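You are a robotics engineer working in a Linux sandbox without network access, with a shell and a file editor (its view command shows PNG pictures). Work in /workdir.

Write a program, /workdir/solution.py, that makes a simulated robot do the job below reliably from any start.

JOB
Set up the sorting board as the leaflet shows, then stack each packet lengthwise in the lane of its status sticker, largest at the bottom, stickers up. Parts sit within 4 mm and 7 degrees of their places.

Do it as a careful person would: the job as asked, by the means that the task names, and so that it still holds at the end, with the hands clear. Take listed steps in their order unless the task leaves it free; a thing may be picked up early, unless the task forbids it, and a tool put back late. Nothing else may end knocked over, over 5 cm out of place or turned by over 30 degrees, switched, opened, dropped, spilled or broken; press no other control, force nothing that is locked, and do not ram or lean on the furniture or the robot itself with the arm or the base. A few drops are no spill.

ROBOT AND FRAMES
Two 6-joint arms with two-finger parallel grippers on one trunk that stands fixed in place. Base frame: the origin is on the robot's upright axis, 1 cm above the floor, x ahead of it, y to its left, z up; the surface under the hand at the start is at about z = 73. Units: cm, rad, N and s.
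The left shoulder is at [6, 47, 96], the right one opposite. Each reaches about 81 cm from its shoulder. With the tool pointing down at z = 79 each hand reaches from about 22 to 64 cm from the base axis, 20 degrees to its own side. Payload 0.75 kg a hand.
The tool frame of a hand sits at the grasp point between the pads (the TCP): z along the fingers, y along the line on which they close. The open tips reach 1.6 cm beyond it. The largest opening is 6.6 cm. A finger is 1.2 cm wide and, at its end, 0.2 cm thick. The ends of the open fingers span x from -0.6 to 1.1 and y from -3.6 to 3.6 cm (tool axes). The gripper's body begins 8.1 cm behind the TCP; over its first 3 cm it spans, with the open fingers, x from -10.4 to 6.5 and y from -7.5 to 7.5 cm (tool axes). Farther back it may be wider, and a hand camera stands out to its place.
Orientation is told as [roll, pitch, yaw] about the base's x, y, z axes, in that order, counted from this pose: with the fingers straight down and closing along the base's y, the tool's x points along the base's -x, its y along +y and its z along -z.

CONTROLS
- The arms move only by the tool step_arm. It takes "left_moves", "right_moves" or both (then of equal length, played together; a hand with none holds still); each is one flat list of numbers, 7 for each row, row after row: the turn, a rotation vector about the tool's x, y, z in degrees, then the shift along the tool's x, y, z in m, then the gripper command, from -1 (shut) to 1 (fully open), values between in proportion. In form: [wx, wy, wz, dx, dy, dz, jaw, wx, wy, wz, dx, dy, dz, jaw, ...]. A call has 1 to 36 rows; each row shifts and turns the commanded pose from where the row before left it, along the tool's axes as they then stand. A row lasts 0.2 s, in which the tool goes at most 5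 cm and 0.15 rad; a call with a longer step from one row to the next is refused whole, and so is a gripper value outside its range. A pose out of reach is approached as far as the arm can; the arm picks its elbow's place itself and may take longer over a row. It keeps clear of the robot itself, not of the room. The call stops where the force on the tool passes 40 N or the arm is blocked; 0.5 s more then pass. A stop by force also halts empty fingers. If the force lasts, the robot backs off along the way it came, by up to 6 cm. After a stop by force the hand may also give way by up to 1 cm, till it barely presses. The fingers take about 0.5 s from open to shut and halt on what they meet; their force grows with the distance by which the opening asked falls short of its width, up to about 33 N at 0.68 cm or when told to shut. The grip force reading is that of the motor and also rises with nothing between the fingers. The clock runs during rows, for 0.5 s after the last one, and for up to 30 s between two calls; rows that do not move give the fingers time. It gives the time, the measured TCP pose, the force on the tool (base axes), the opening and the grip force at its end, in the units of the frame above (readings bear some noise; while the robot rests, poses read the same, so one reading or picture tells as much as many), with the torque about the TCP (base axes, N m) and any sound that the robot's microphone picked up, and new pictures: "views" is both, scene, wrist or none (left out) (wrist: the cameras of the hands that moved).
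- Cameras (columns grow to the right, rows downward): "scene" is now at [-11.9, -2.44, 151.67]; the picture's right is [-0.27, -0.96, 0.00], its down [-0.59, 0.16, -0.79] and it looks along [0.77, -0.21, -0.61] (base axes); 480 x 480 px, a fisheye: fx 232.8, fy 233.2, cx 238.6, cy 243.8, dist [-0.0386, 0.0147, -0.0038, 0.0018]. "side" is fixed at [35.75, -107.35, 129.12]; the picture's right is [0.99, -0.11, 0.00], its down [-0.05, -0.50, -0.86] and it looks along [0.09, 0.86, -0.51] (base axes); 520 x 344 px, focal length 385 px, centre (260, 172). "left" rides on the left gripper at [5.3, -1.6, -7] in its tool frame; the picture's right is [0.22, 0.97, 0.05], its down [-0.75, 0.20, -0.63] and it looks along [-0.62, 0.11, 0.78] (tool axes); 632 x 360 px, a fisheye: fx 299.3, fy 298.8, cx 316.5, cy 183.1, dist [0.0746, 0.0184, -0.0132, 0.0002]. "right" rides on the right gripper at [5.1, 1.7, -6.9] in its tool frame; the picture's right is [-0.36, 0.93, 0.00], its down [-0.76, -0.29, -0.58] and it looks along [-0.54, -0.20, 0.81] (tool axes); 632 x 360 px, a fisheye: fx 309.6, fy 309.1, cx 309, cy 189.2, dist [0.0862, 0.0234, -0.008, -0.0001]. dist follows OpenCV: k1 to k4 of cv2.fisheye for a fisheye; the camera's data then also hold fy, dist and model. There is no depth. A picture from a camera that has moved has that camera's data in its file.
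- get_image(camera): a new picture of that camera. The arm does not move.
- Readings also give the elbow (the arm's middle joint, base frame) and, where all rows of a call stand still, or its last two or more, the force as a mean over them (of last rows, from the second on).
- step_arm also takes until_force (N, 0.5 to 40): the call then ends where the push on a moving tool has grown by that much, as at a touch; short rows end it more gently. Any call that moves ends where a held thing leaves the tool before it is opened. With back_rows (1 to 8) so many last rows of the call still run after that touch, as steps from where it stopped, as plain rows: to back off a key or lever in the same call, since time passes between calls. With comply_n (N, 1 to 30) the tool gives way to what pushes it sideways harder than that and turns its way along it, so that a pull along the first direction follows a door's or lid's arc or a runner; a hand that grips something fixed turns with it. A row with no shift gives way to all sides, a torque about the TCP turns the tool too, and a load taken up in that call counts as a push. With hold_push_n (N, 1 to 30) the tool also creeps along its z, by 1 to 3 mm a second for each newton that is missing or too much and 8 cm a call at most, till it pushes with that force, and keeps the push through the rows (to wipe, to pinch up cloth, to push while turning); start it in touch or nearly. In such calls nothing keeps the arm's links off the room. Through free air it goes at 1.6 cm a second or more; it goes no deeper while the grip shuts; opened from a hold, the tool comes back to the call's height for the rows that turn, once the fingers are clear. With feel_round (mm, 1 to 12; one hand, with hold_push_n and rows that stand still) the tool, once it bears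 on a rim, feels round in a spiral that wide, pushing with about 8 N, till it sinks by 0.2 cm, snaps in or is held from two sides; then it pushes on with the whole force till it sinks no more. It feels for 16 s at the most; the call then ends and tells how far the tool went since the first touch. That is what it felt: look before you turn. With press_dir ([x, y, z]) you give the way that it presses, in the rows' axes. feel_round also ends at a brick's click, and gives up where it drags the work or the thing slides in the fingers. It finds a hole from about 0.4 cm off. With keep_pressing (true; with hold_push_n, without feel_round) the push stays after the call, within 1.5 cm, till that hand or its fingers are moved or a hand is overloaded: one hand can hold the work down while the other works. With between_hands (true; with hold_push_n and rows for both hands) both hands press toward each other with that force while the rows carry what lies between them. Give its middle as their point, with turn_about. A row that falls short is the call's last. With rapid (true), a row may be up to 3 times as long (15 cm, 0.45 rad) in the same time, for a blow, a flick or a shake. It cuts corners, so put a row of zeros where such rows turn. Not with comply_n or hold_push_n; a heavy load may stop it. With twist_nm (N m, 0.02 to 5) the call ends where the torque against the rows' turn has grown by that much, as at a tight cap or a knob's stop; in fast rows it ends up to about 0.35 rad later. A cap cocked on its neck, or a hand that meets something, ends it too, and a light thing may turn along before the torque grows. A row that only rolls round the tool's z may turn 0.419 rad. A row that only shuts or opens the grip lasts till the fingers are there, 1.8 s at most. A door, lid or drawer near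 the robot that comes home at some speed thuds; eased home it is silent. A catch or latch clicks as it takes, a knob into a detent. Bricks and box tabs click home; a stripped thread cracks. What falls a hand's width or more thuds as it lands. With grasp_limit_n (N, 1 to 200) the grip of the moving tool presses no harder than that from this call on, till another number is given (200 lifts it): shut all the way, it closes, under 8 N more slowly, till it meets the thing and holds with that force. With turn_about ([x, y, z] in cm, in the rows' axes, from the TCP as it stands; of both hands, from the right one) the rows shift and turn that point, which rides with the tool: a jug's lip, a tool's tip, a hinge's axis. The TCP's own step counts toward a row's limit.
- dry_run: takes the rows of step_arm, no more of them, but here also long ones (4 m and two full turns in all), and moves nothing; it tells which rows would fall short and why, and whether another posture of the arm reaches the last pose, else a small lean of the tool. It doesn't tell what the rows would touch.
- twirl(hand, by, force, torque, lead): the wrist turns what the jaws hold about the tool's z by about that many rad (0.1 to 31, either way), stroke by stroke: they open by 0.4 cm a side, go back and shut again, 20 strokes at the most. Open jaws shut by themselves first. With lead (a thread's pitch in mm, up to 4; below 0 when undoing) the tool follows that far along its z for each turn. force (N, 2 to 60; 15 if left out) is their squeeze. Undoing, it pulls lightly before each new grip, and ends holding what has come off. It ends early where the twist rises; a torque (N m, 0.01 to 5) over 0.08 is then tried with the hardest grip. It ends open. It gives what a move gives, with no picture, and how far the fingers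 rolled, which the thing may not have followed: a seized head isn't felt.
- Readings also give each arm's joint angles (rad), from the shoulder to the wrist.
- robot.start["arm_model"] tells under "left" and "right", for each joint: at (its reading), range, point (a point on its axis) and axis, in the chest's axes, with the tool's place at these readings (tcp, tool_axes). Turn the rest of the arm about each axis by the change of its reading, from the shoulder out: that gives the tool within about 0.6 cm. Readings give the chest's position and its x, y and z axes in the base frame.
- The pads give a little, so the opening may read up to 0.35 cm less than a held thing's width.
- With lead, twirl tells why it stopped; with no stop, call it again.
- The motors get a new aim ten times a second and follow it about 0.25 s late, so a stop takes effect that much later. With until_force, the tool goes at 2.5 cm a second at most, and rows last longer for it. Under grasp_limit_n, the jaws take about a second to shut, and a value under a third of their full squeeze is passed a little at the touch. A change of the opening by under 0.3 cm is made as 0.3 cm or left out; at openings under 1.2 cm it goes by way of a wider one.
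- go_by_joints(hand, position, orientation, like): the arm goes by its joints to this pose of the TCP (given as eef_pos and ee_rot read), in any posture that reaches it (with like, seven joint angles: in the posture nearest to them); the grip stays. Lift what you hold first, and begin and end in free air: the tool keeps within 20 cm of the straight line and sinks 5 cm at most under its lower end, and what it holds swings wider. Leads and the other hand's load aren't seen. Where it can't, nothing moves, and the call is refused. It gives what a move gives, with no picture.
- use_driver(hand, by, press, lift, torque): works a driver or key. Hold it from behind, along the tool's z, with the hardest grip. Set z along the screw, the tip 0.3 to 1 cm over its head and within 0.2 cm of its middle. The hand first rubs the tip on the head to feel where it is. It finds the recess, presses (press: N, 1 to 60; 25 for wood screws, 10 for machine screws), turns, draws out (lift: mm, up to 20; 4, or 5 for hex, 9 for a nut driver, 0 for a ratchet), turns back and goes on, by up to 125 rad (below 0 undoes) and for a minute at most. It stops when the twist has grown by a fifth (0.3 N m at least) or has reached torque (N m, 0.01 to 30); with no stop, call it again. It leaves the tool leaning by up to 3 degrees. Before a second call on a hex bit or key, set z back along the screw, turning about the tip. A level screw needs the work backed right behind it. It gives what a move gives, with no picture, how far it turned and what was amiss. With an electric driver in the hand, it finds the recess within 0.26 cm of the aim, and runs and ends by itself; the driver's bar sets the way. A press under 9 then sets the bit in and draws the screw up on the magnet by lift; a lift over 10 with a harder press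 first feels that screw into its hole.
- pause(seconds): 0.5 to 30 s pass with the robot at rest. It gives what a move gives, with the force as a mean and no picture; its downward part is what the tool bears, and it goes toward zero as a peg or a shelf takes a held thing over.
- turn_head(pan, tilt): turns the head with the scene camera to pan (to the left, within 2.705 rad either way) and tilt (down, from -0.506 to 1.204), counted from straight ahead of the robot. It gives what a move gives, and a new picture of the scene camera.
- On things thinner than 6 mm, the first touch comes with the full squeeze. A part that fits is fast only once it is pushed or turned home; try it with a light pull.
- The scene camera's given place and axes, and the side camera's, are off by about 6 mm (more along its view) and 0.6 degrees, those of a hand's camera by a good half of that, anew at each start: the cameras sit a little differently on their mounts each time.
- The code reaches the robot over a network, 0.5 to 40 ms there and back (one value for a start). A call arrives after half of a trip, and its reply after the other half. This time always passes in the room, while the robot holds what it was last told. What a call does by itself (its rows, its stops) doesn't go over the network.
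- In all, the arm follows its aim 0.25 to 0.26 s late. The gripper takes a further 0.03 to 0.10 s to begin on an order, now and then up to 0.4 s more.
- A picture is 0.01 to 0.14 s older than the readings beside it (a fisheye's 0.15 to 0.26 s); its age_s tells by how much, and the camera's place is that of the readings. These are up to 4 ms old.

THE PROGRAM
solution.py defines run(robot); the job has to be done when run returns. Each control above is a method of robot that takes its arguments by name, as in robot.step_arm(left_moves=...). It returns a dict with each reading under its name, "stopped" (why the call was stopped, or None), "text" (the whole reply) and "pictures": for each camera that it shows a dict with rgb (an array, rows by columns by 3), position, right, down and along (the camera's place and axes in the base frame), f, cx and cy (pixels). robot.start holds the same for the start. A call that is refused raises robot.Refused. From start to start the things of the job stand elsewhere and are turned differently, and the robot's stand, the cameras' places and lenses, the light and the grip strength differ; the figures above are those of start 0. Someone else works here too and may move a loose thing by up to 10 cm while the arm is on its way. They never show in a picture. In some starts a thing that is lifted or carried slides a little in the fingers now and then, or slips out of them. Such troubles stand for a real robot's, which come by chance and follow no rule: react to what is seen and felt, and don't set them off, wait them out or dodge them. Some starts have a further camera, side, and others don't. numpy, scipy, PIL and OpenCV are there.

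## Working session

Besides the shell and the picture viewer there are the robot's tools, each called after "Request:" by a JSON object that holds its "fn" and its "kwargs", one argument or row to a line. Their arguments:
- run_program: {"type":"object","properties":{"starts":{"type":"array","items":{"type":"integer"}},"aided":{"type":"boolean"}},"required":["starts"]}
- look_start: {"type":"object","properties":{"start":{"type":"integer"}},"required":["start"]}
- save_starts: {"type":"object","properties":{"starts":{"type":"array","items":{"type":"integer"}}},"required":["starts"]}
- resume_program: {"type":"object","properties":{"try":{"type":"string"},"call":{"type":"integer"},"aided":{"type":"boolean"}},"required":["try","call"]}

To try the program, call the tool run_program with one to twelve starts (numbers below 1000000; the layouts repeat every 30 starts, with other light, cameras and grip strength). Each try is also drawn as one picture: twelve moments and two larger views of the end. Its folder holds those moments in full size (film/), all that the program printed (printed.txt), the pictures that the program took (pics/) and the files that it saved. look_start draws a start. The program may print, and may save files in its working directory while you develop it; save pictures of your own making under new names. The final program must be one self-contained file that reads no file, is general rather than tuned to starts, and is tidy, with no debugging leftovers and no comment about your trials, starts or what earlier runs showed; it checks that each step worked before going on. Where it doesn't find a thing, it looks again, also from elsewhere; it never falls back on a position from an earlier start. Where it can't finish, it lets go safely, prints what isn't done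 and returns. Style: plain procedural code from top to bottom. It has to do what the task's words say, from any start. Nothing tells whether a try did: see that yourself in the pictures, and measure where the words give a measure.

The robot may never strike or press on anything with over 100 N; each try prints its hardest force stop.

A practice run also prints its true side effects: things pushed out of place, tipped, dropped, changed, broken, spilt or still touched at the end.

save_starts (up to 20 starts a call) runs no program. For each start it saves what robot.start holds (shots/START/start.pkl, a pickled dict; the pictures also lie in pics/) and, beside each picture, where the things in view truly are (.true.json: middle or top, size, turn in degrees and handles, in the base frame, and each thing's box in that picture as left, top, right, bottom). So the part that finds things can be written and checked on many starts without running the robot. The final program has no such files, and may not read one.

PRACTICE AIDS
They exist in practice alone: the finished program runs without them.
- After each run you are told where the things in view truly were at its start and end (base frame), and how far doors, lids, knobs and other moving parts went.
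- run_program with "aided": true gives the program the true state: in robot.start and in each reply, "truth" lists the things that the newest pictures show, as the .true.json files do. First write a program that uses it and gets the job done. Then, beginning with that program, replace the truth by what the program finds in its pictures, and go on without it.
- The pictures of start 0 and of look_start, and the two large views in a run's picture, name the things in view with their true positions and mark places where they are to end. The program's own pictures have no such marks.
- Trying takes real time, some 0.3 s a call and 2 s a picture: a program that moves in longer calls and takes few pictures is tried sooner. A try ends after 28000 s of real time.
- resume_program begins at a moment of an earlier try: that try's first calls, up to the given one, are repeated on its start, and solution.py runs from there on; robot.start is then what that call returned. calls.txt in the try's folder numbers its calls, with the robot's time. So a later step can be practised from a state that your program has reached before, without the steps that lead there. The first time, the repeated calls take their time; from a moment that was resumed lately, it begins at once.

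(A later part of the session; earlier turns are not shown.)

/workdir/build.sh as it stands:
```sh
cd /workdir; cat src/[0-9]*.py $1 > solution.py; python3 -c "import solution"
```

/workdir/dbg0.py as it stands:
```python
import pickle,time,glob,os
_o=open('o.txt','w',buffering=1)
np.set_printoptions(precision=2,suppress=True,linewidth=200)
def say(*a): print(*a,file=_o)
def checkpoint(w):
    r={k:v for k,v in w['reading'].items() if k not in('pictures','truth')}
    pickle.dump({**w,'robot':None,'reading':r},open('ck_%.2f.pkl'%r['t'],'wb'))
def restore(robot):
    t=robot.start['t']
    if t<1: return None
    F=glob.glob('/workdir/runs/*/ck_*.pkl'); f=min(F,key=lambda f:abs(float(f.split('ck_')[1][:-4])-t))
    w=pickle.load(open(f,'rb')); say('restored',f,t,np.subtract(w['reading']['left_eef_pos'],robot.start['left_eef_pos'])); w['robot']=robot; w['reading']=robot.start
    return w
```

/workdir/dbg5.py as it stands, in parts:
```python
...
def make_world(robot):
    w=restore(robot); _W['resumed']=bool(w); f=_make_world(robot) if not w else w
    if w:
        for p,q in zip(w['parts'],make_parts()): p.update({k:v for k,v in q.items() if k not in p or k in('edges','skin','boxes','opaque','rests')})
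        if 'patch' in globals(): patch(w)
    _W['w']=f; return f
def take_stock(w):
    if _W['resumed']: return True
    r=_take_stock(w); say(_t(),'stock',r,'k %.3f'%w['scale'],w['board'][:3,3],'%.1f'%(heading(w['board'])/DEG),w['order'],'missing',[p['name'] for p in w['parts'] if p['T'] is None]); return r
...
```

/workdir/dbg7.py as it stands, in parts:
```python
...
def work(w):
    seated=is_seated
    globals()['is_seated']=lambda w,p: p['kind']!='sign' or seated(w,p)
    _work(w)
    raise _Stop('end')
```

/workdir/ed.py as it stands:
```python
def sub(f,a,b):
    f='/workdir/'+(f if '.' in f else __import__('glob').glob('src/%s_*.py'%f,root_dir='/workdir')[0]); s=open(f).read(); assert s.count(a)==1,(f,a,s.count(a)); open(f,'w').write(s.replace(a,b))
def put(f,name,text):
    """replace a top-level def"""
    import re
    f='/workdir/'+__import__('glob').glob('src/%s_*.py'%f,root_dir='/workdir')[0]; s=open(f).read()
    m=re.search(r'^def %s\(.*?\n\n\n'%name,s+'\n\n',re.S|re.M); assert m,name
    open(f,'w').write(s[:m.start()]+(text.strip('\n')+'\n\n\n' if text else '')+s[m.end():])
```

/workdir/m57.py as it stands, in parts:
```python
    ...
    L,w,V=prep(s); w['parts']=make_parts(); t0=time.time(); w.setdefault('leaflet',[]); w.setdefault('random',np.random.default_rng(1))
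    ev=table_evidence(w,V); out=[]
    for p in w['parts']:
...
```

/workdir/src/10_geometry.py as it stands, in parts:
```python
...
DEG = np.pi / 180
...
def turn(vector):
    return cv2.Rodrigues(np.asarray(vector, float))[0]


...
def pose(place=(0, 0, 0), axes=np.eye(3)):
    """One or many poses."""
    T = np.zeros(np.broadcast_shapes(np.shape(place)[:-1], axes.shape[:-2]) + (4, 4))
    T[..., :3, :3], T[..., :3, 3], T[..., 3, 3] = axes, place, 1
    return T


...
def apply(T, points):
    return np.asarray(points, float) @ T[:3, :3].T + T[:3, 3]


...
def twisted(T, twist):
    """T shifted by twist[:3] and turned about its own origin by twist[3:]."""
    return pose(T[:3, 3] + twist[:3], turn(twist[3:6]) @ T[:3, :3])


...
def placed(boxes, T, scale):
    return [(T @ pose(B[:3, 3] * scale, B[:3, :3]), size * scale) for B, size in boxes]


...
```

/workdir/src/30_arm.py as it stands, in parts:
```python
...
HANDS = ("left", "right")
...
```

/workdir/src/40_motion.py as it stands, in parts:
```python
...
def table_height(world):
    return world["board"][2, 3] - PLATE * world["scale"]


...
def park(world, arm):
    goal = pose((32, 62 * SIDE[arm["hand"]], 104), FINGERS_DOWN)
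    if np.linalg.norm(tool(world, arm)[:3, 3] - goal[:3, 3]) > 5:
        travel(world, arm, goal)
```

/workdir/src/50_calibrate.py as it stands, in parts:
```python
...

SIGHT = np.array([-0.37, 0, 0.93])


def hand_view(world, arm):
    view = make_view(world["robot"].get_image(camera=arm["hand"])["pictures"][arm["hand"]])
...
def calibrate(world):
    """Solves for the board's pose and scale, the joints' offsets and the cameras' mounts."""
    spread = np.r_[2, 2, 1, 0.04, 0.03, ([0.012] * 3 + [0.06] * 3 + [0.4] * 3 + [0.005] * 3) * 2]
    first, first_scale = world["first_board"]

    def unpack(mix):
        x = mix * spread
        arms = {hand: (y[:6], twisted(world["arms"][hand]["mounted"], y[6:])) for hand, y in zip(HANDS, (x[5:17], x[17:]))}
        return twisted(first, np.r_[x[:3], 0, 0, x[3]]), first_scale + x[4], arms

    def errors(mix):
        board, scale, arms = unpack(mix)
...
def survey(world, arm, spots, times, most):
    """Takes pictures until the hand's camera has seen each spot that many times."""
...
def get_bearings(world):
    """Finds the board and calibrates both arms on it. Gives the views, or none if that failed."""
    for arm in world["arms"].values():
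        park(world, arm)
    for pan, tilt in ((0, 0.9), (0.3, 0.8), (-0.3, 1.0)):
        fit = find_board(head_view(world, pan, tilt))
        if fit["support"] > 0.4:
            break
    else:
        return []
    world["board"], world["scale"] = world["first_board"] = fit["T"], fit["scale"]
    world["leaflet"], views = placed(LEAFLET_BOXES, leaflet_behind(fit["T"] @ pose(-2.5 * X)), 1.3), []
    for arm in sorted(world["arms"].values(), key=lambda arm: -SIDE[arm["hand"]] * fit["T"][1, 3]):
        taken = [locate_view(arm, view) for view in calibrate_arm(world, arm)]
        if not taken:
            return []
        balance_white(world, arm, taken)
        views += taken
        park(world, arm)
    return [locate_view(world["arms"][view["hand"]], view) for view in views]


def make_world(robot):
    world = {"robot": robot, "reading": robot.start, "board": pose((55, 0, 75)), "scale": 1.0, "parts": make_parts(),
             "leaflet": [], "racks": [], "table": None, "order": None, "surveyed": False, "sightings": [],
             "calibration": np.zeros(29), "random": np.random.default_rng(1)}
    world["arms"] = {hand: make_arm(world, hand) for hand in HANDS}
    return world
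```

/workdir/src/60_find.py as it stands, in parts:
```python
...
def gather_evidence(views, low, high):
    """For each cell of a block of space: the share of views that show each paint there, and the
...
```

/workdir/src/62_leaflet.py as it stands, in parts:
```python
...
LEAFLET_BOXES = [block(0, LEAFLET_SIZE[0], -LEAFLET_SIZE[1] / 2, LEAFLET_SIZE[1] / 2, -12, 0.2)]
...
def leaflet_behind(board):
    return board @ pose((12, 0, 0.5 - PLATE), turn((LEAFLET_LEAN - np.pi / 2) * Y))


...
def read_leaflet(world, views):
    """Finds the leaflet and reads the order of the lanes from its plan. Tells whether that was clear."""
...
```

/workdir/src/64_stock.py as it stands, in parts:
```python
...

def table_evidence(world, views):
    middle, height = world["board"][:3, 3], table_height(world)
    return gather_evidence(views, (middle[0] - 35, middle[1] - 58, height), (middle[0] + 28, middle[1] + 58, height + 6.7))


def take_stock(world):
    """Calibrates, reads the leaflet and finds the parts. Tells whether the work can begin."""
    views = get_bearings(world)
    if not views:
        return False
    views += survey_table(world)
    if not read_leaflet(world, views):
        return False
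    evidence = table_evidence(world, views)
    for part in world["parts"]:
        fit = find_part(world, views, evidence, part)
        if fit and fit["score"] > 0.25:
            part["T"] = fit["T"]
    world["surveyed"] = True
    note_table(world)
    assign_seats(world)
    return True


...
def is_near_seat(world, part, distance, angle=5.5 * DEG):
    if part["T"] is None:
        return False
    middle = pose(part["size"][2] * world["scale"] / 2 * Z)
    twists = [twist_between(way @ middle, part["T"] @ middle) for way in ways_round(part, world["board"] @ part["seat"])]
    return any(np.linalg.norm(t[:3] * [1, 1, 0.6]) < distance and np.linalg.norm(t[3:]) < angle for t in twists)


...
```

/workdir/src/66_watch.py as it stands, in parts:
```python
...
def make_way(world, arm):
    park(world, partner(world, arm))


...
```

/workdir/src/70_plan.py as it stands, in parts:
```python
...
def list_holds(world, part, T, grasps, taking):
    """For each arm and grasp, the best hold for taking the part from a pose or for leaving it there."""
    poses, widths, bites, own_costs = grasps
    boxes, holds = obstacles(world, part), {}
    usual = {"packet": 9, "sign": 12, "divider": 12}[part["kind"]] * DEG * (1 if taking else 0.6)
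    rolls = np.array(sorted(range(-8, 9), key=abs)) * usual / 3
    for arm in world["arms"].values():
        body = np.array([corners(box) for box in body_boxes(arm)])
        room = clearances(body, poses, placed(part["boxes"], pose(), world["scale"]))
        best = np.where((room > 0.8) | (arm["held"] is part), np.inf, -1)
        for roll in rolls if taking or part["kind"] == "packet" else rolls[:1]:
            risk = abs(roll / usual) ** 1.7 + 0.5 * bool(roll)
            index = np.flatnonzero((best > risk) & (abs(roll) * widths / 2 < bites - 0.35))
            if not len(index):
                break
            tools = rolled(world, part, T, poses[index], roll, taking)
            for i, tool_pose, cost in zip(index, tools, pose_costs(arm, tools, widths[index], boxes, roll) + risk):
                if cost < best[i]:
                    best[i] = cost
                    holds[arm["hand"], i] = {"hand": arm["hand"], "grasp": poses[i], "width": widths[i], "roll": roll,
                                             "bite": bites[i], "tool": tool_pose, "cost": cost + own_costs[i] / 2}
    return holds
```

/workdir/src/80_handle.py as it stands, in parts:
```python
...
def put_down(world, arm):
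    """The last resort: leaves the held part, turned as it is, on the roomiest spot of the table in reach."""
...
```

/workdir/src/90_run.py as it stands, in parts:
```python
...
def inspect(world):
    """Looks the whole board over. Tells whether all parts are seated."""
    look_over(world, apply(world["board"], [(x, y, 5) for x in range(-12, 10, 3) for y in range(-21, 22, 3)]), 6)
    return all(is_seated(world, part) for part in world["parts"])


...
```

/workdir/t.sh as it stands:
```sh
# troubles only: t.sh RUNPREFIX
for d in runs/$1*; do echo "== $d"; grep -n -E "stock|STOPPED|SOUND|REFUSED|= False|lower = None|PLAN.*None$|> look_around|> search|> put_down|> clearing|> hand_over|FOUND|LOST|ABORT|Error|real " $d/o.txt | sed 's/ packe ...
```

Request:
{"fn": "run_program", "kwargs": {
  "starts": [73,93,51,68,58,78]
}}

```text
start 73: the program ran to its end; ended at 675 s after 294 calls; force stops 0; side effects: none; picture: runs/020_start73/film.png
truly, at the start (base frame, cm): short lane divider middle [36.1, 0.3, 76.9], turned 1.0 degrees; short lane divider middle [33.1, -20.3, 76.9], turned -4.0 degrees; short lane divider middle [41.8, -5.2, 76.9], turned -10.0 degrees; short lane divider middle [40.9, -25.6, 76.9], turned 152.0 degrees; yellow lane sign middle [61.7, -49.5, 77.8], turned -97.0 degrees; blue lane sign middle [59.6, -58.0, 77.8], turned -96.0 degrees; green lane sign middle [68.9, 11.5, 77.8], turned 83.0 degrees; red lane sign middle [69.1, 21.5, 77.8], turned 84.0 degrees; large done packet middle [44.7, 26.2, 76.7], turned -98.0 degrees; large problem packet middle [41.5, 12.5, 76.8], turned -96.0 degrees; large in process packet middle [36.4, -42.3, 76.7], turned 68.0 degrees; large pending packet middle [33.6, -59.7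, 76.6], turned -106.0 degrees; medium pending packet middle [43.0, 19.5, 76.2], turned 82.0 degrees; medium problem packet middle [61.2, 17.3, 76.5], turned -95.0 degrees; medium done packet middle [32.6, -51.2, 76.3], turned -116.0 degrees; small in process packet middle [61.6, 27.4, 76.0], turned 142.0 degrees
truly, at the end (base frame, cm): short lane divider middle [36.1, 0.3, 76.9], turned 1.0 degrees; short lane divider middle [33.1, -20.3, 76.9], turned -4.0 degrees; short lane divider middle [41.8, -5.2, 76.9], turned -10.0 degrees; short lane divider middle [40.9, -25.6, 76.9], turned 152.0 degrees; yellow lane sign middle [49.1, -2.8, 78.1], turned -98.0 degrees; blue lane sign middle [47.9, -12.1, 78.1], turned 83.0 degrees; green lane sign middle [46.9, -21.5, 78.1], turned 83.0 degrees; red lane sign middle [45.8, -30.8, 78.1], turned 83.0 degrees; large done packet middle [44.7, 26.2, 76.7], turned -98.0 degrees; large problem packet middle [41.5, 12.5, 76.8], turned -96.0 degrees; large in process packet middle [36.4, -42.3, 76.7], turned 68.0 degrees; large pending packet middle [33.6, -59.7, 76.6], turned -106.0 degrees; medium pending packet middle [43.0, 19.5, 76.2], turned 82.0 degrees; medium problem packet middle [61.2, 17.3, 76.5], turned -95.0 degrees; medium done packet middle [32.6, -51.2, 76.3], turned -116.0 degrees; small in process packet middle [61.6, 27.4, 76.0], turned 142.0 degrees
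ABORT end

start 93: the program ran to its end; ended at 569 s after 246 calls; force stops 0; side effects: none; picture: runs/020_start93/film.png
truly, at the start (base frame, cm): short lane divider middle [38.4, 9.2, 75.6], turned -4.0 degrees; short lane divider middle [38.4, -12.2, 75.6], turned -2.0 degrees; short lane divider middle [45.4, 7.6, 75.6], turned 1.0 degrees; short lane divider middle [47.0, 44.4, 75.6], turned 97.0 degrees; yellow lane sign middle [72.3, 27.0, 76.5], turned -93.0 degrees; blue lane sign middle [69.9, -33.4, 76.5], turned -91.0 degrees; green lane sign middle [69.6, -43.8, 76.5], turned -91.0 degrees; red lane sign middle [71.5, 37.6, 76.5], turned -91.0 degrees; large done packet middle [62.6, 32.1, 75.3], turned 92.0 degrees; large problem packet middle [47.0, 25.6, 75.5], turned -110.0 degrees; large in process packet middle [44.4, -27.6, 75.4], turned -94.0 degrees; large pending packet middle [42.4, -47.7, 75.2], turned -92.0 degrees; medium pending packet middle [46.3, 37.1, 74.8], turned 103.0 degrees; medium problem packet middle [58.4, 41.3, 75.1], turned 116.0 degrees; medium done packet middle [62.7, 24.8, 74.9], turned 90.0 degrees; small in process packet middle [45.4, -15.1, 74.6], turned -33.0 degrees
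truly, at the end (base frame, cm): short lane divider middle [38.4, 9.2, 75.6], turned -4.0 degrees; short lane divider middle [38.4, -12.2, 75.6], turned -2.0 degrees; short lane divider middle [45.4, 7.6, 75.6], turned 1.0 degrees; short lane divider middle [47.0, 44.4, 75.6], turned 97.0 degrees; yellow lane sign middle [52.2, 12.7, 76.8], turned -91.0 degrees; blue lane sign middle [52.0, 2.5, 76.8], turned -91.0 degrees; green lane sign middle [51.7, -7.7, 76.8], turned -91.0 degrees; red lane sign middle [51.5, -17.9, 76.8], turned -91.0 degrees; large done packet middle [62.6, 32.1, 75.3], turned 92.0 degrees; large problem packet middle [47.0, 25.6, 75.5], turned -110.0 degrees; large in process packet middle [44.4, -27.6, 75.4], turned -94.0 degrees; large pending packet middle [42.4, -47.7, 75.2], turned -92.0 degrees; medium pending packet middle [46.3, 37.1, 74.8], turned 103.0 degrees; medium problem packet middle [58.4, 41.3, 75.1], turned 116.0 degrees; medium done packet middle [62.7, 24.8, 74.9], turned 90.0 degrees; small in process packet middle [45.4, -15.1, 74.6], turned -33.0 degrees
ABORT end

start 51: the program ran to its end; ended at 500 s after 212 calls; force stops 0; side effects: none; picture: runs/020_start51/film.png
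truly, at the start (base frame, cm): short lane divider middle [37.2, 6.0, 76.2], turned -3.0 degrees; short lane divider middle [37.7, -14.3, 76.2], turned 170.0 degrees; short lane divider middle [45.4, 9.8, 76.2], turned -11.0 degrees; short lane divider middle [44.9, -11.3, 76.2], turned -10.0 degrees; yellow lane sign middle [69.6, 35.2, 77.1], turned -89.0 degrees; blue lane sign middle [70.3, 24.4, 77.1], turned 88.0 degrees; green lane sign middle [67.2, -46.5, 77.1], turned 88.0 degrees; red lane sign middle [67.7, -36.4, 77.1], turned -92.0 degrees; large done packet middle [43.6, 40.8, 75.9], turned 85.0 degrees; large problem packet middle [42.3, 23.3, 76.1], turned -95.0 degrees; large in process packet middle [41.3, -30.6, 76.0], turned 92.0 degrees; large pending packet middle [41.2, -47.6, 75.8], turned -106.0 degrees; medium pending packet middle [46.5, -37.7, 75.4], turned 86.0 degrees; medium problem packet middle [62.2, 29.0, 75.7], turned -91.0 degrees; medium done packet middle [47.9, 30.8, 75.5], turned -104.0 degrees; small in process packet middle [61.3, 38.6, 75.2], turned 147.0 degrees
truly, at the end (base frame, cm): short lane divider middle [37.2, 6.0, 76.2], turned -3.0 degrees; short lane divider middle [37.7, -14.3, 76.2], turned 170.0 degrees; short lane divider middle [45.4, 9.8, 76.2], turned -11.0 degrees; short lane divider middle [44.9, -11.3, 76.2], turned -10.0 degrees; yellow lane sign middle [51.1, 9.7, 77.4], turned -92.0 degrees; blue lane sign middle [50.7, -0.1, 77.4], turned 88.0 degrees; green lane sign middle [50.2, -10.1, 77.4], turned 87.0 degrees; red lane sign middle [49.8, -20.1, 77.4], turned -93.0 degrees; large done packet middle [43.6, 40.8, 75.9], turned 85.0 degrees; large problem packet middle [42.3, 23.3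, 76.1], turned -95.0 degrees; large in process packet middle [41.3, -30.6, 76.0], turned 92.0 degrees; large pending packet middle [41.2, -47.6, 75.8], turned -106.0 degrees; medium pending packet middle [46.5, -37.7, 75.4], turned 86.0 degrees; medium problem packet middle [62.2, 29.0, 75.7], turned -91.0 degrees; medium done packet middle [47.9, 30.8, 75.5], turned -104.0 degrees; small in process packet middle [61.3, 38.6, 75.2], turned 147.0 degrees
ABORT end

start 68: the program ran to its end; ended at 632 s after 272 calls; force stops 0; side effects: none; picture: runs/020_start68/film.png
truly, at the start (base frame, cm): short lane divider middle [36.9, -4.0, 75.7], turned -168.0 degrees; short lane divider middle [41.9, -22.8, 75.7], turned -3.0 degrees; short lane divider middle [44.5, -3.7, 75.7], turned -1.0 degrees; short lane divider middle [49.3, -22.8, 75.7], turned -4.0 degrees; yellow lane sign middle [72.8, -40.8, 76.6], turned -89.0 degrees; blue lane sign middle [69.5, 19.4, 76.6], turned 92.0 degrees; green lane sign middle [67.3, 30.4, 76.6], turned -85.0 degrees; red lane sign middle [74.0, -51.5, 76.6], turned 97.0 degrees; large done packet middle [39.6, 32.0, 75.4], turned -107.0 degrees; large problem packet middle [41.7, 10.9, 75.6], turned -87.0 degrees; large in process packet middle [41.5, 20.3, 75.5], turned -82.0 degrees; large pending packet middle [49.4, -56.8, 75.3], turned -101.0 degrees; medium pending packet middle [50.6, -38.8, 74.9], turned 57.0 degrees; medium problem packet middle [59.5, 14.1, 75.2], turned 99.0 degrees; medium done packet middle [51.4, -49.7, 75.0], turned -103.0 degrees; small in process packet middle [59.3, 34.3, 74.6], turned -95.0 degrees
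truly, at the end (base frame, cm): short lane divider middle [36.9, -4.0, 75.7], turned -168.0 degrees; short lane divider middle [41.9, -22.8, 75.7], turned -3.0 degrees; short lane divider middle [44.5, -3.7, 75.7], turned -1.0 degrees; short lane divider middle [49.3, -22.8, 75.7], turned -4.0 degrees; yellow lane sign middle [50.7, 3.6, 76.9], turned -85.0 degrees; blue lane sign middle [51.7, -6.9, 76.9], turned 95.0 degrees; green lane sign middle [52.7, -17.3, 76.9], turned -85.0 degrees; red lane sign middle [53.7, -27.6, 76.9], turned -85.0 degrees; large done packet middle [39.6, 32.0, 75.4], turned -107.0 degrees; large problem packet middle [41.7, 10.9, 75.6], turned -87.0 degrees; large in process packet middle [41.5, 20.3, 75.5], turned -82.0 degrees; large pending packet middle [49.4, -56.8, 75.3], turned -101.0 degrees; medium pending packet middle [50.6, -38.8, 74.9], turned 57.0 degrees; medium problem packet middle [59.5, 14.1, 75.2], turned 99.0 degrees; medium done packet middle [51.4, -49.7, 75.0], turned -103.0 degrees; small in process packet middle [59.3, 34.3, 74.6], turned -95.0 degrees
ABORT end

start 58: the program ran to its end; ended at 521 s after 220 calls; force stops 0; side effects: none; picture: runs/020_start58/film.png
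truly, at the start (base frame, cm): short lane divider middle [39.3, 6.4, 76.0], turned -10.0 degrees; short lane divider middle [34.4, -13.6, 76.0], turned -5.0 degrees; short lane divider middle [45.0, 6.7, 76.0], turned -1.0 degrees; short lane divider middle [41.9, -13.4, 76.0], turned 7.0 degrees; yellow lane sign middle [69.1, 24.6, 76.9], turned -96.0 degrees; blue lane sign middle [71.3, 34.4, 76.9], turned -97.0 degrees; green lane sign middle [61.9, -45.8, 76.9], turned -97.0 degrees; red lane sign middle [62.0, -36.3, 76.9], turned -98.0 degrees; large done packet middle [57.3, 32.0, 75.8], turned 142.0 degrees; large problem packet middle [40.2, -26.9, 75.9], turned -92.0 degrees; large in process packet middle [46.1, 41.1, 75.9], turned 58.0 degrees; large pending packet middle [34.5, -45.0, 75.7], turned -99.0 degrees; medium pending packet middle [42.6, 20.2, 75.3], turned -97.0 degrees; medium problem packet middle [43.6, 29.7, 75.6], turned -106.0 degrees; medium done packet middle [33.4, -35.1, 75.4], turned -86.0 degrees; small in process packet middle [65.5, 43.0, 75.1], turned -80.0 degrees
truly, at the end (base frame, cm): short lane divider middle [39.3, 6.4, 76.0], turned -10.0 degrees; short lane divider middle [34.4, -13.6, 76.0], turned -5.0 degrees; short lane divider middle [45.0, 6.7, 76.0], turned -1.0 degrees; short lane divider middle [41.9, -13.4, 76.0], turned 7.0 degrees; yellow lane sign middle [50.2, 10.7, 77.2], turned -97.0 degrees; blue lane sign middle [49.1, 1.1, 77.2], turned -97.0 degrees; green lane sign middle [48.0, -8.3, 77.2], turned -97.0 degrees; red lane sign middle [46.8, -17.9, 77.2], turned -97.0 degrees; large done packet middle [57.3, 32.0, 75.8], turned 142.0 degrees; large problem packet middle [40.2, -26.9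, 75.9], turned -92.0 degrees; large in process packet middle [46.1, 41.1, 75.9], turned 58.0 degrees; large pending packet middle [34.5, -45.0, 75.7], turned -99.0 degrees; medium pending packet middle [42.6, 20.2, 75.3], turned -97.0 degrees; medium problem packet middle [43.6, 29.7, 75.6], turned -106.0 degrees; medium done packet middle [33.4, -35.1, 75.4], turned -86.0 degrees; small in process packet middle [65.5, 43.0, 75.1], turned -80.0 degrees
ABORT end

start 78: the program ran to its end; ended at 478 s after 209 calls; force stops 0; side effects: none; picture: runs/020_start78/film.png
truly, at the start (base frame, cm): short lane divider middle [36.0, 10.8, 76.0], turned -5.0 degrees; short lane divider middle [30.4, -15.3, 76.0], turned -9.0 degrees; short lane divider middle [43.9, 10.3, 76.0], turned 4.0 degrees; short lane divider middle [38.4, -14.9, 76.0], turned 21.0 degrees; yellow lane sign middle [68.4, 25.9, 76.8], turned -99.0 degrees; blue lane sign middle [59.9, -46.2, 76.8], turned -96.0 degrees; green lane sign middle [69.2, 34.8, 76.8], turned -97.0 degrees; red lane sign middle [60.9, -36.4, 76.8], turned -96.0 degrees; large done packet middle [39.2, -28.4, 75.7], turned -93.0 degrees; large problem packet middle [53.7, 40.0, 75.9], turned -100.0 degrees; large in process packet middle [42.3, 26.2, 75.8], turned 105.0 degrees; large pending packet middle [33.3, -49.4, 75.6], turned -88.0 degrees; medium pending packet middle [40.8, 39.8, 75.2], turned -1.0 degrees; medium problem packet middle [54.1, 22.0, 75.5], turned 105.0 degrees; medium done packet middle [30.8, -40.5, 75.3], turned 1.0 degrees; small in process packet middle [59.5, 31.1, 75.0], turned 88.0 degrees
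truly, at the end (base frame, cm): short lane divider middle [36.0, 10.8, 76.0], turned -5.0 degrees; short lane divider middle [30.4, -15.3, 76.0], turned -9.0 degrees; short lane divider middle [43.9, 10.3, 76.0], turned 4.0 degrees; short lane divider middle [38.4, -14.9, 76.0], turned 21.0 degrees; yellow lane sign middle [47.4, 10.2, 77.1], turned -96.0 degrees; blue lane sign middle [46.4, 0.7, 77.1], turned -96.0 degrees; green lane sign middle [45.4, -8.9, 77.1], turned -96.0 degrees; red lane sign middle [44.4, -18.5, 77.1], turned -96.0 degrees; large done packet middle [39.2, -28.4, 75.7], turned -93.0 degrees; large problem packet middle [53.7, 40.0, 75.9], turned -100.0 degrees; large in process packet middle [42.3, 26.2, 75.8], turned 105.0 degrees; large pending packet middle [33.3, -49.4, 75.6], turned -88.0 degrees; medium pending packet middle [40.8, 39.8, 75.2], turned -1.0 degrees; medium problem packet middle [54.1, 22.0, 75.5], turned 105.0 degrees; medium done packet middle [30.8, -40.5, 75.3], turned 1.0 degrees; small in process packet middle [59.5, 31.1, 75.0], turned 88.0 degrees
ABORT end
```

```bash
cd /workdir && sh t.sh 020; grep -h -B3 -A1 EASED runs/020*/o.txt | grep -E "set_jaws|EASED|pinch" | sed -E 's/.*(r-?[0-9]+) c.*/\1/; s/.*EASED open/E/; s/.*open ([0-9.]+) N.*/\1/' | tr '\n' ' '; echo; grep -h -A1 "> lower" runs/020*/o.txt | grep fit | sed -E 's/.*mm/mm/' | awk '{printf "%s; ",$0}' | sed 's/  */ /g'
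```

```text
== runs/020_start51
1 #99 stock True k 0.997 [60.21 -5.99 74.44] -3.0 ['yellow', 'blue', 'green', 'red'] missing []
192:ABORT end
197:END 499.9 #212 real 496 cpu 52
ys:1/0.7 bs:1/0.4 gs:1/1.2 rs:1/2.1 
== runs/020_start58
1 #101 stock True k 0.962 [57.97 -4.09 74.4 ] -5.9 ['yellow', 'blue', 'green', 'red'] missing []
192:ABORT end
197:END 520.8 #220 real 510 cpu 50
ys:1/0.9 bs:1/0.8 gs:1/1.4 rs:1/2.5 
== runs/020_start68
1 #98 stock True k 1.046 [63.08 -9.94 73.9 ] 6.6 ['yellow', 'blue', 'green', 'red'] missing []
296:ABORT end
301:END 632.0 #272 real 608 cpu 58
ys:1/0.6 bs:1/1.8 gs:2/2.5 rs:2/1.8 
== runs/020_start73
1 #101 stock True k 0.938 [ 56.51 -18.3 75.47] -7.0 ['yellow', 'blue', 'green', 'red'] missing []
116 #171 lower = None 
118 #172 deliver = False 
120 #173 > hand_over left move(l[l-23 tip[-0. 1. 4.6] r0 c0.0] -> r[l45 tip[ 0. -1. 3.4] r0 c4.5] at [ 31.8 -1.5 101.8] yaw 30 last False c1
299:ABORT end
304:END 674.7 #294 real 652 cpu 54
ys:1/0.4 bs:1/0.7 gs:2/0.8 rs:2/1.1 
== runs/020_start78
1 #99 stock True k 0.962 [55.62 -5.55 74.36] -6.5 ['yellow', 'blue', 'green', 'red'] missing []
188:ABORT end
193:END 477.9 #209 real 484 cpu 49
ys:1/0.7 bs:1/1.1 gs:1/1.3 rs:1/1.6 
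== runs/020_start93
1 #104 stock True k 1.020 [61.5 -2.86 74.07] -1.6 ['yellow', 'blue', 'green', 'red'] missing []
229:ABORT end
234:END 568.7 #246 real 565 cpu 54
ys:1/0.4 bs:1/0.7 gs:1/1.6 rs:2/1.3 
0.91 r20 E 0.45 0.38 0.76 r16 E 0.43 0.40 0.97 r20 E 0.43 0.40 1.24 r28 E 0.50 0.40 1.24 r28 E 0.56 0.47 0.99 r20 E 0.51 0.40 1.34 r-28 E 0.99 0.88 1.01 r20 E 0.65 0.53 
mm [ 3.1 -2. 5.7] deg [-1.4 -3.5 -0.9]; mm [ 0.2 -0.8 0. ] deg [-0.5 0.1 -0.2]; mm [1.9 1.6 4.9] deg [ 0.2 -2.6 0.2]; mm [ 3.6 -0.8 1.7] deg [-3.7 -5. 1. ]; mm [ 0.1 -0.9 1.6] deg [-0.9 0.2 0.7]; mm [0.3 0.5 1.7] deg [ 0.2 -0.3 0.1]; mm [ 0.2 2.3 -2. ] deg [ 1.4 -0.4 0. ]; mm [ 0. -2. 1.1] deg [-4.8 0.4 0.3]; mm [-0.2 8.1 2.4] deg [ 0.6 -0.8 -0.3]; mm [0.4 0.6 3. ] deg [-0.3 0.3 0.7]; mm [ 0.4 0.7 -0.9] deg [ 0.4 -0.5 -0.5]; mm [-0.8 4.8 7. ] deg [ 4.1 1. -0.3]; mm [0.1 0.5 1.7] deg [-0.6 0.6 0.2]; mm [ 0.7 -5.4 1.7] deg [-1.9 -0.7 -0.4]; mm [ 0.1 2.2 -2.2] deg [ 2.2 -0.1 -0.1]; mm [ 0.1 -0.7 0.9] deg [0. 0.1 0.5]; mm [-5. -7. -0.5] deg [-3.5 4.5 -3.7]; mm [ 0.2 0.7 -2.2] deg [-0.4 -0. 0.4]; mm [0.1 0.2 1.9] deg [-0.1 0.3 0.2]; mm [ 0.1 -0.4 1.1] deg [-0.3 0.2 -0.1]; mm [ 0.5 -0.1 1.8] deg [0.1 0.1 1.1]; mm [ 0.1 -0.8 1.9] deg [-0.5 0.2 0. ]; mm [ 0.2 -0.2 3.5] deg [-0.1 0.3 0.2]; mm [ 0.4 0.6 -4.5] deg [ 0. -0.1 -0.2]; mm [ 0.2 1. -5.7] deg [ 4. -0. 0.4]; mm [-0.3 -3.8 -3.7] deg [-5. -0.1 -0.2]; mm [ 0.4 -0.8 1.8] deg [ 0.2 0.3 -0.2]; mm [0.4 2.2 1.5] deg [0.9 0.1 0.5]; mm [0.5 1.8 8.8] deg [ 1.5 0.4 -0.2]; mm [ 0.5 -0.8 0.8] deg [ 0.8 -0.4 -0.1]; 
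```

```bash
cd /workdir && cp -r src bak/src_020 && cat > e1.py <<'E'
from ed import *
put('64','table_evidence','''
def table_evidence(world, views):
    middle = np.r_[world["board"][:2, 3], table_height(world)]
    return gather_evidence(views, middle - (35, 58, 0), middle + (28, 58, 6.7))


def reread_leaflet(world, views, arm):
    """Tries the leaflet again with more pictures by one hand."""
    spots = apply(leaflet_behind(world["board"]), [(x, y, 0) for x in range(0, 15, 2) for y in range(-28, 5, 2)])
    make_way(world, arm)
    views += survey(world, arm, spots, 5, 6)
    return read_leaflet(world, views)
''')
sub('64','''    views = get_bearings(world)
''','''    views = get_bearings(world) or get_bearings(world)
''')
sub('64','''    if not read_leaflet(world, views):
        return False
    evidence''','''    if not (read_leaflet(world, views) or any(reread_leaflet(world, views, arm) for arm in world["arms"].values())):
        return False
    evidence''')
sub('50','''    world["board"], world["scale"] = world["first_board"] = fit["T"], fit["scale"]
    world["leaflet"], views = placed(LEAFLET_BOXES, leaflet_behind(fit["T"] @ pose(-2.5 * X)), 1.3), []
''','''    world.update(board=fit["T"], scale=fit["scale"], first_board=(fit["T"], fit["scale"]), sightings=[],
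                 calibration=np.zeros(len(UNCERTAINTIES)),
                 leaflet=placed(LEAFLET_BOXES, leaflet_behind(fit["T"] @ pose(-2.5 * X)), 1.3))
    views = []
''')
sub('50','''    for arm in world["arms"].values():
        park(world, arm)
    for pan''','''    for arm in world["arms"].values():
        arm.update(offsets=np.zeros(6), camera=arm["mounted"])
        park(world, arm)
    for pan''')
sub('50','''SIGHT = np.array([-0.37, 0, 0.93])
''','''SIGHT = np.array([-0.37, 0, 0.93])
# The board's place, turn and scale, then for each arm its joints' offsets and its camera's place and turn.
UNCERTAINTIES = np.r_[2, 2, 1, 0.04, 0.03, ([0.012] * 3 + [0.06] * 3 + [0.4] * 3 + [0.005] * 3) * 2]
''')
sub('50','''    spread = np.r_[2, 2, 1, 0.04, 0.03, ([0.012] * 3 + [0.06] * 3 + [0.4] * 3 + [0.005] * 3) * 2]
''','')
sub('50','''        x = mix * spread
        arms = {hand: (y[:6], twisted(world["arms"][hand]["mounted"], y[6:])) for hand, y in zip(HANDS, (x[5:17], x[17:]))}
''','''        x = mix * UNCERTAINTIES
        arms = {hand: (y[:6], twisted(world["arms"][hand]["mounted"], y[6:]))
                for hand, y in zip(HANDS, np.split(x[5:], 2))}
''')
sub('50','''"surveyed": False, "sightings": [],
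             "calibration": np.zeros(29), "random": np.random.default_rng(1)}''','''"surveyed": False,
             "random": np.random.default_rng(1)}''')
put('90','run','''
def do_job(world):
    if take_stock(world):
        for _ in range(3):
            if not work(world) or inspect(world):
                break


def clear_hands(world):
    for arm in sorted(world["arms"].values(), key=lambda arm: arm["held"] is not None):
        if arm["held"]:
            put_down(world, arm)
        park(world, arm)


def run(robot):
    world = make_world(robot)
    for stage in (do_job, clear_hands):
        try:
            stage(world)
        except robot.Refused as refusal:
            print("The robot refused a move:", refusal)
            for arm in world["arms"].values():
                arm["aim_known"] = False
    for part in world["parts"]:
        if part["seat"] is None or not is_near_seat(world, part, 0.4, 7 * DEG):
            print("Not done:", part["name"], "is not in its place")
''')
E
python3 e1.py; sh build.sh "dbg0.py dbg5.py"; rm -rf runs/01[0-5]_*/pics runs/01[0-5]_*/film
```

```text
(no output)
```

Request:
{"fn": "run_program", "kwargs": {
  "starts": [39,40,41,42,44,45]
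}}

```text
start 39: the program ran to its end; ended at 2065 s after 841 calls; force stops 0; side effects: lane small done is still touched; picture: runs/021_start39/film.png
truly, at the start (base frame, cm): short lane divider middle [30.0, 9.7, 76.8], turned 3.0 degrees; short lane divider middle [34.0, -10.9, 76.8], turned 5.0 degrees; short lane divider middle [37.0, 10.2, 76.8], turned 0.0 degrees; short lane divider middle [40.7, -9.9, 76.8], turned 20.0 degrees; yellow lane sign middle [61.6, 31.2, 77.7], turned -87.0 degrees; blue lane sign middle [62.1, 41.9, 77.7], turned 90.0 degrees; green lane sign middle [65.8, -39.7, 77.7], turned 93.0 degrees; red lane sign middle [66.2, -28.8, 77.7], turned -85.0 degrees; large done packet middle [33.4, 44.7, 76.4], turned -88.0 degrees; large problem packet middle [38.4, 24.8, 76.7], turned -83.0 degrees; large in process packet middle [40.6, -35.9, 76.6], turned 90.0 degrees; large pending packet middle [38.8, -46.1, 76.3], turned -85.0 degrees; medium pending packet middle [56.4, -38.6, 75.9], turned 41.0 degrees; medium problem packet middle [36.9, 34.2, 76.2], turned 72.0 degrees; medium done packet middle [38.4, -26.9, 76.0], turned -67.0 degrees; small in process packet middle [53.0, -26.4, 75.7], turned 86.0 degrees
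truly, at the end (base frame, cm): short lane divider middle [54.8, 0.5, 77.6], turned -87.0 degrees; short lane divider middle [56.0, -20.2, 77.6], turned -87.0 degrees; short lane divider middle [54.2, 10.8, 77.6], turned 94.0 degrees; short lane divider middle [55.4, -9.8, 77.6], turned -87.0 degrees; yellow lane sign middle [43.5, 15.4, 78.0], turned -87.0 degrees; blue lane sign middle [44.2, 5.0, 78.0], turned 94.0 degrees; green lane sign middle [44.8, -5.3, 78.0], turned 93.0 degrees; red lane sign middle [45.5, -15.7, 78.0], turned -87.0 degrees; large done packet middle [55.0, -4.5, 77.3], turned -87.0 degrees; large problem packet middle [55.4, -15.1, 77.5], turned -87.0 degrees; large in process packet middle [54.3, 5.6, 77.4], turned -86.0 degrees; large pending packet middle [53.7, 16.0, 77.2], turned -86.0 degrees; medium pending packet middle [53.9, 16.0, 81.1], turned -86.0 degrees; medium problem packet middle [55.6, -14.9, 82.0], turned -86.0 degrees; medium done packet middle [55.0, -4.7, 81.4], turned -86.0 degrees; small in process packet middle [54.4, 5.8, 81.3], turned -87.0 degrees
ABORT trouble

start 40: the program ran to its end; ended at 1515 s after 698 calls; force stops 0; side effects: none; picture: runs/021_start40/film.png
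truly, at the start (base frame, cm): short lane divider middle [34.8, 11.5, 76.6], turned -22.0 degrees; short lane divider middle [30.0, -9.9, 76.6], turned 178.0 degrees; short lane divider middle [42.4, 9.2, 76.6], turned 12.0 degrees; short lane divider middle [40.5, -13.0, 76.6], turned -7.0 degrees; yellow lane sign middle [58.8, -45.9, 77.5], turned -96.0 degrees; blue lane sign middle [58.7, -36.2, 77.5], turned 82.0 degrees; green lane sign middle [67.8, 34.6, 77.5], turned -96.0 degrees; red lane sign middle [66.7, 24.7, 77.5], turned 84.0 degrees; large done packet middle [43.5, 42.5, 76.4], turned -86.0 degrees; large problem packet middle [55.5, 34.3, 76.5], turned 72.0 degrees; large in process packet middle [34.3, -29.6, 76.5], turned 77.0 degrees; large pending packet middle [34.3, -48.1, 76.3], turned -86.0 degrees; medium pending packet middle [40.6, 34.1, 75.9], turned 88.0 degrees; medium problem packet middle [43.0, 22.9, 76.2], turned -116.0 degrees; medium done packet middle [30.7, -39.1, 76.0], turned -92.0 degrees; small in process packet middle [59.0, 41.0, 75.7], turned -97.0 degrees
truly, at the end (base frame, cm): short lane divider middle [55.8, 5.0, 77.4], turned 84.0 degrees; short lane divider middle [53.6, -14.4, 77.4], turned 83.0 degrees; short lane divider middle [54.7, -4.6, 77.4], turned -96.0 degrees; short lane divider middle [52.5, -24.0, 77.4], turned -97.0 degrees; yellow lane sign middle [46.7, 10.9, 77.8], turned -97.0 degrees; blue lane sign middle [45.6, 1.3, 77.8], turned 83.0 degrees; green lane sign middle [44.5, -8.4, 77.8], turned -96.0 degrees; red lane sign middle [43.4, -18.1, 77.8], turned 84.0 degrees; large done packet middle [53.9, -9.6, 77.1], turned -97.0 degrees; large problem packet middle [53.0, -19.2,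 77.3], turned -97.0 degrees; large in process packet middle [55.1, 0.1, 77.2], turned -96.0 degrees; large pending packet middle [56.3, 9.9, 77.0], turned -96.0 degrees; medium pending packet middle [56.2, 9.8, 80.7], turned -96.0 degrees; medium problem packet middle [52.9, -19.3, 81.6], turned -96.0 degrees; medium done packet middle [53.9, -9.6, 81.0], turned -97.0 degrees; small in process packet middle [54.9, 0.2, 80.9], turned -96.0 degrees

start 41: the program ran to its end; ended at 2320 s after 971 calls; force stops 0; side effects: none; picture: runs/021_start41/film.png
truly, at the start (base frame, cm): short lane divider middle [33.6, 5.9, 76.4], turned 3.0 degrees; short lane divider middle [37.2, -18.7, 76.4], turned -174.0 degrees; short lane divider middle [40.3, 2.1, 76.4], turned 22.0 degrees; short lane divider middle [41.7, -14.8, 76.4], turned 17.0 degrees; yellow lane sign middle [67.2, -45.9, 77.4], turned 92.0 degrees; blue lane sign middle [66.9, -35.3, 77.4], turned 92.0 degrees; green lane sign middle [64.8, 25.1, 77.4], turned 92.0 degrees; red lane sign middle [65.6, 36.2, 77.4], turned 95.0 degrees; large done packet middle [38.5, 40.5, 76.1], turned -65.0 degrees; large problem packet middle [42.1, 18.3, 76.3], turned -64.0 degrees; large in process packet middle [37.4, -32.8, 76.2], turned 101.0 degrees; large pending packet middle [40.7, -52.0, 76.0], turned -90.0 degrees; medium pending packet middle [39.7, 28.3, 75.6], turned 78.0 degrees; medium problem packet middle [49.4, 33.0, 75.9], turned -161.0 degrees; medium done packet middle [40.5, -43.9, 75.7], turned -80.0 degrees; small in process packet middle [60.2, 42.0, 75.4], turned -49.0 degrees
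truly, at the end (base frame, cm): short lane divider middle [56.8, 4.9, 77.3], turned 92.0 degrees; short lane divider middle [57.9, -26.1, 77.3], turned 92.0 degrees; short lane divider middle [57.2, -5.4, 77.3], turned -88.0 degrees; short lane divider middle [57.4, -15.8, 77.3], turned -88.0 degrees; yellow lane sign middle [46.4, 9.8, 77.7], turned 93.0 degrees; blue lane sign middle [46.8, -0.5, 77.7], turned 92.0 degrees; green lane sign middle [47.2, -11.0, 77.7], turned 92.0 degrees; red lane sign middle [47.5, -21.3, 77.7], turned 92.0 degrees; large done packet middle [57.4, -10.6, 76.9], turned -89.0 degrees; large problem packet middle [57.8, -21.0, 77.2], turned -88.0 degrees; large in process packet middle [56.8, -0.3, 77.0], turned -87.0 degrees; large pending packet middle [56.5, 10.1, 76.8], turned -88.0 degrees; medium pending packet middle [56.6, 10.0, 80.8], turned -88.0 degrees; medium problem packet middle [57.8, -21.0, 81.7], turned -88.0 degrees; medium done packet middle [57.3, -10.7, 81.1], turned -88.0 degrees; small in process packet middle [56.8, -0.4, 81.0], turned -88.0 degrees

start 42: the program ran to its end; ended at 1677 s after 767 calls; force stops 0; side effects: none; picture: runs/021_start42/film.png
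truly, at the start (base frame, cm): short lane divider middle [30.2, -11.3, 76.3], turned -14.0 degrees; short lane divider middle [30.9, -31.9, 76.3], turned -169.0 degrees; short lane divider middle [40.1, 8.5, 76.3], turned -67.0 degrees; short lane divider middle [35.6, -29.8, 76.3], turned 5.0 degrees; yellow lane sign middle [63.2, -46.7, 77.2], turned 93.0 degrees; blue lane sign middle [61.3, -56.0, 77.2], turned -88.0 degrees; green lane sign middle [58.7, 23.2, 77.2], turned -87.0 degrees; red lane sign middle [60.1, 13.2, 77.2], turned 92.0 degrees; large done packet middle [36.3, 26.1, 76.0], turned -95.0 degrees; large problem packet middle [37.3, -10.7, 76.2], turned -5.0 degrees; large in process packet middle [34.3, -46.9, 76.1], turned 86.0 degrees; large pending packet middle [39.3, -64.1, 75.9], turned -90.0 degrees; medium pending packet middle [53.3, -43.8, 75.5], turned -82.0 degrees; medium problem packet middle [35.0, 15.6, 75.8], turned -74.0 degrees; medium done packet middle [44.3, -55.2, 75.6], turned -88.0 degrees; small in process packet middle [51.4, 29.2, 75.3], turned 148.0 degrees
truly, at the end (base frame, cm): short lane divider middle [52.4, -17.5, 77.1], turned -88.0 degrees; short lane divider middle [53.0, -37.6, 77.1], turned -88.0 degrees; short lane divider middle [52.1, -7.4, 77.1], turned -88.0 degrees; short lane divider middle [52.8, -27.5, 77.1], turned -88.0 degrees; yellow lane sign middle [42.0, -2.7, 77.5], turned -88.0 degrees; blue lane sign middle [42.3, -12.7, 77.5], turned 92.0 degrees; green lane sign middle [42.7, -22.8, 77.5], turned -88.0 degrees; red lane sign middle [43.0, -32.9, 77.5], turned 92.0 degrees; large done packet middle [52.6, -22.5, 76.8], turned -88.0 degrees; large problem packet middle [52.7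, -32.5, 77.0], turned -88.0 degrees; large in process packet middle [52.2, -12.3, 76.9], turned -88.0 degrees; large pending packet middle [52.0, -2.4, 76.7], turned -88.0 degrees; medium pending packet middle [51.7, -2.3, 80.6], turned -88.0 degrees; medium problem packet middle [52.7, -32.4, 81.5], turned -88.0 degrees; medium done packet middle [52.4, -22.4, 80.9], turned -88.0 degrees; small in process packet middle [52.0, -12.4, 80.8], turned -88.0 degrees

start 44: the program ran to its end; ended at 1790 s after 783 calls; force stops 0; side effects: none; picture: runs/021_start44/film.png
truly, at the start (base frame, cm): short lane divider middle [33.9, 5.7, 75.8], turned -4.0 degrees; short lane divider middle [34.5, -15.2, 75.8], turned 14.0 degrees; short lane divider middle [41.9, 2.0, 75.8], turned -167.0 degrees; short lane divider middle [42.1, -15.1, 75.8], turned 14.0 degrees; yellow lane sign middle [63.7, 29.7, 76.6], turned -88.0 degrees; blue lane sign middle [67.0, -41.4, 76.6], turned -88.0 degrees; green lane sign middle [64.2, 39.3, 76.6], turned -88.0 degrees; red lane sign middle [65.6, -30.9, 76.6], turned -85.0 degrees; large done packet middle [39.3, 44.1, 75.5], turned -101.0 degrees; large problem packet middle [42.4, -38.0, 75.7], turned -97.0 degrees; large in process packet middle [39.8, -29.0, 75.6], turned 86.0 degrees; large pending packet middle [37.6, 22.3, 75.4], turned 86.0 degrees; medium pending packet middle [36.2, 32.5, 75.0], turned 93.0 degrees; medium problem packet middle [40.4, -48.6, 75.3], turned 89.0 degrees; medium done packet middle [49.6, 34.6, 75.1], turned -85.0 degrees; small in process packet middle [55.9, 25.0, 74.8], turned 41.0 degrees
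truly, at the end (base frame, cm): short lane divider middle [56.7, 8.2, 76.5], turned 92.0 degrees; short lane divider middle [57.5, -20.4, 76.5], turned -88.0 degrees; short lane divider middle [56.8, -1.4, 76.5], turned 92.0 degrees; short lane divider middle [57.1, -10.9, 76.5], turned -88.0 degrees; yellow lane sign middle [47.0, 12.6, 76.9], turned -88.0 degrees; blue lane sign middle [47.3, 3.2, 76.9], turned -89.0 degrees; green lane sign middle [47.6, -6.4, 76.9], turned -88.0 degrees; red lane sign middle [47.9, -16.0, 76.9], turned -88.0 degrees; large done packet middle [56.9, -6.0, 76.3], turned -88.0 degrees; large problem packet middle [57.4, -15.6, 76.5], turned -88.0 degrees; large in process packet middle [56.6, 3.3, 76.4], turned -88.0 degrees; large pending packet middle [56.4, 13.0, 76.2], turned -88.0 degrees; medium pending packet middle [56.5, 13.0, 79.8], turned -88.0 degrees; medium problem packet middle [57.5, -15.5, 80.6], turned -88.0 degrees; medium done packet middle [57.1, -6.0, 80.1], turned -88.0 degrees; small in process packet middle [56.7, 3.5, 80.0], turned -89.0 degrees

start 45: the program ran to its end; ended at 1515 s after 650 calls; force stops 0; side effects: none; picture: runs/021_start45/film.png
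truly, at the start (base frame, cm): short lane divider middle [29.4, -12.3, 76.8], turned 23.0 degrees; short lane divider middle [29.4, -32.1, 76.8], turned 10.0 degrees; short lane divider middle [36.8, -13.0, 76.8], turned 17.0 degrees; short lane divider middle [36.4, -33.6, 76.8], turned 20.0 degrees; yellow lane sign middle [56.1, 17.7, 77.6], turned 95.0 degrees; blue lane sign middle [63.6, -60.5, 77.6], turned -85.0 degrees; green lane sign middle [63.2, -50.8, 77.6], turned 93.0 degrees; red lane sign middle [57.8, 9.4, 77.6], turned -86.0 degrees; large done packet middle [38.3, 23.1, 76.5], turned -3.0 degrees; large problem packet middle [35.5, 6.0, 76.7], turned -51.0 degrees; large in process packet middle [38.6, -46.4, 76.6], turned 102.0 degrees; large pending packet middle [37.3, -66.4, 76.4], turned -131.0 degrees; medium pending packet middle [50.2, 3.0, 76.0], turned -86.0 degrees; medium problem packet middle [47.2, 12.4, 76.3], turned -55.0 degrees; medium done packet middle [38.4, -54.2, 76.1], turned -81.0 degrees; small in process packet middle [69.5, 19.1, 75.8], turned -95.0 degrees
truly, at the end (base frame, cm): short lane divider middle [50.7, -12.3, 77.5], turned -86.0 degrees; short lane divider middle [51.8, -31.2, 77.5], turned -86.0 degrees; short lane divider middle [51.3, -21.7, 77.5], turned -86.0 degrees; short lane divider middle [52.5, -40.7, 77.5], turned 94.0 degrees; yellow lane sign middle [41.0, -8.3, 77.9], turned 94.0 degrees; blue lane sign middle [41.6, -17.7, 77.9], turned 94.0 degrees; green lane sign middle [42.3, -27.1, 77.9], turned -86.0 degrees; red lane sign middle [42.9, -36.5, 77.9], turned -86.0 degrees; large done packet middle [51.5, -26.6, 77.2], turned -87.0 degrees; large problem packet middle [52.2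, -36.0, 77.4], turned -86.0 degrees; large in process packet middle [51.0, -17.1, 77.3], turned -86.0 degrees; large pending packet middle [50.3, -7.7, 77.2], turned -86.0 degrees; medium pending packet middle [50.3, -7.7, 80.7], turned -86.0 degrees; medium problem packet middle [52.1, -35.8, 81.6], turned -86.0 degrees; medium done packet middle [51.4, -26.5, 81.0], turned -87.0 degrees; small in process packet middle [69.5, 19.1, 75.8], turned -95.0 degrees
ABORT trouble
```

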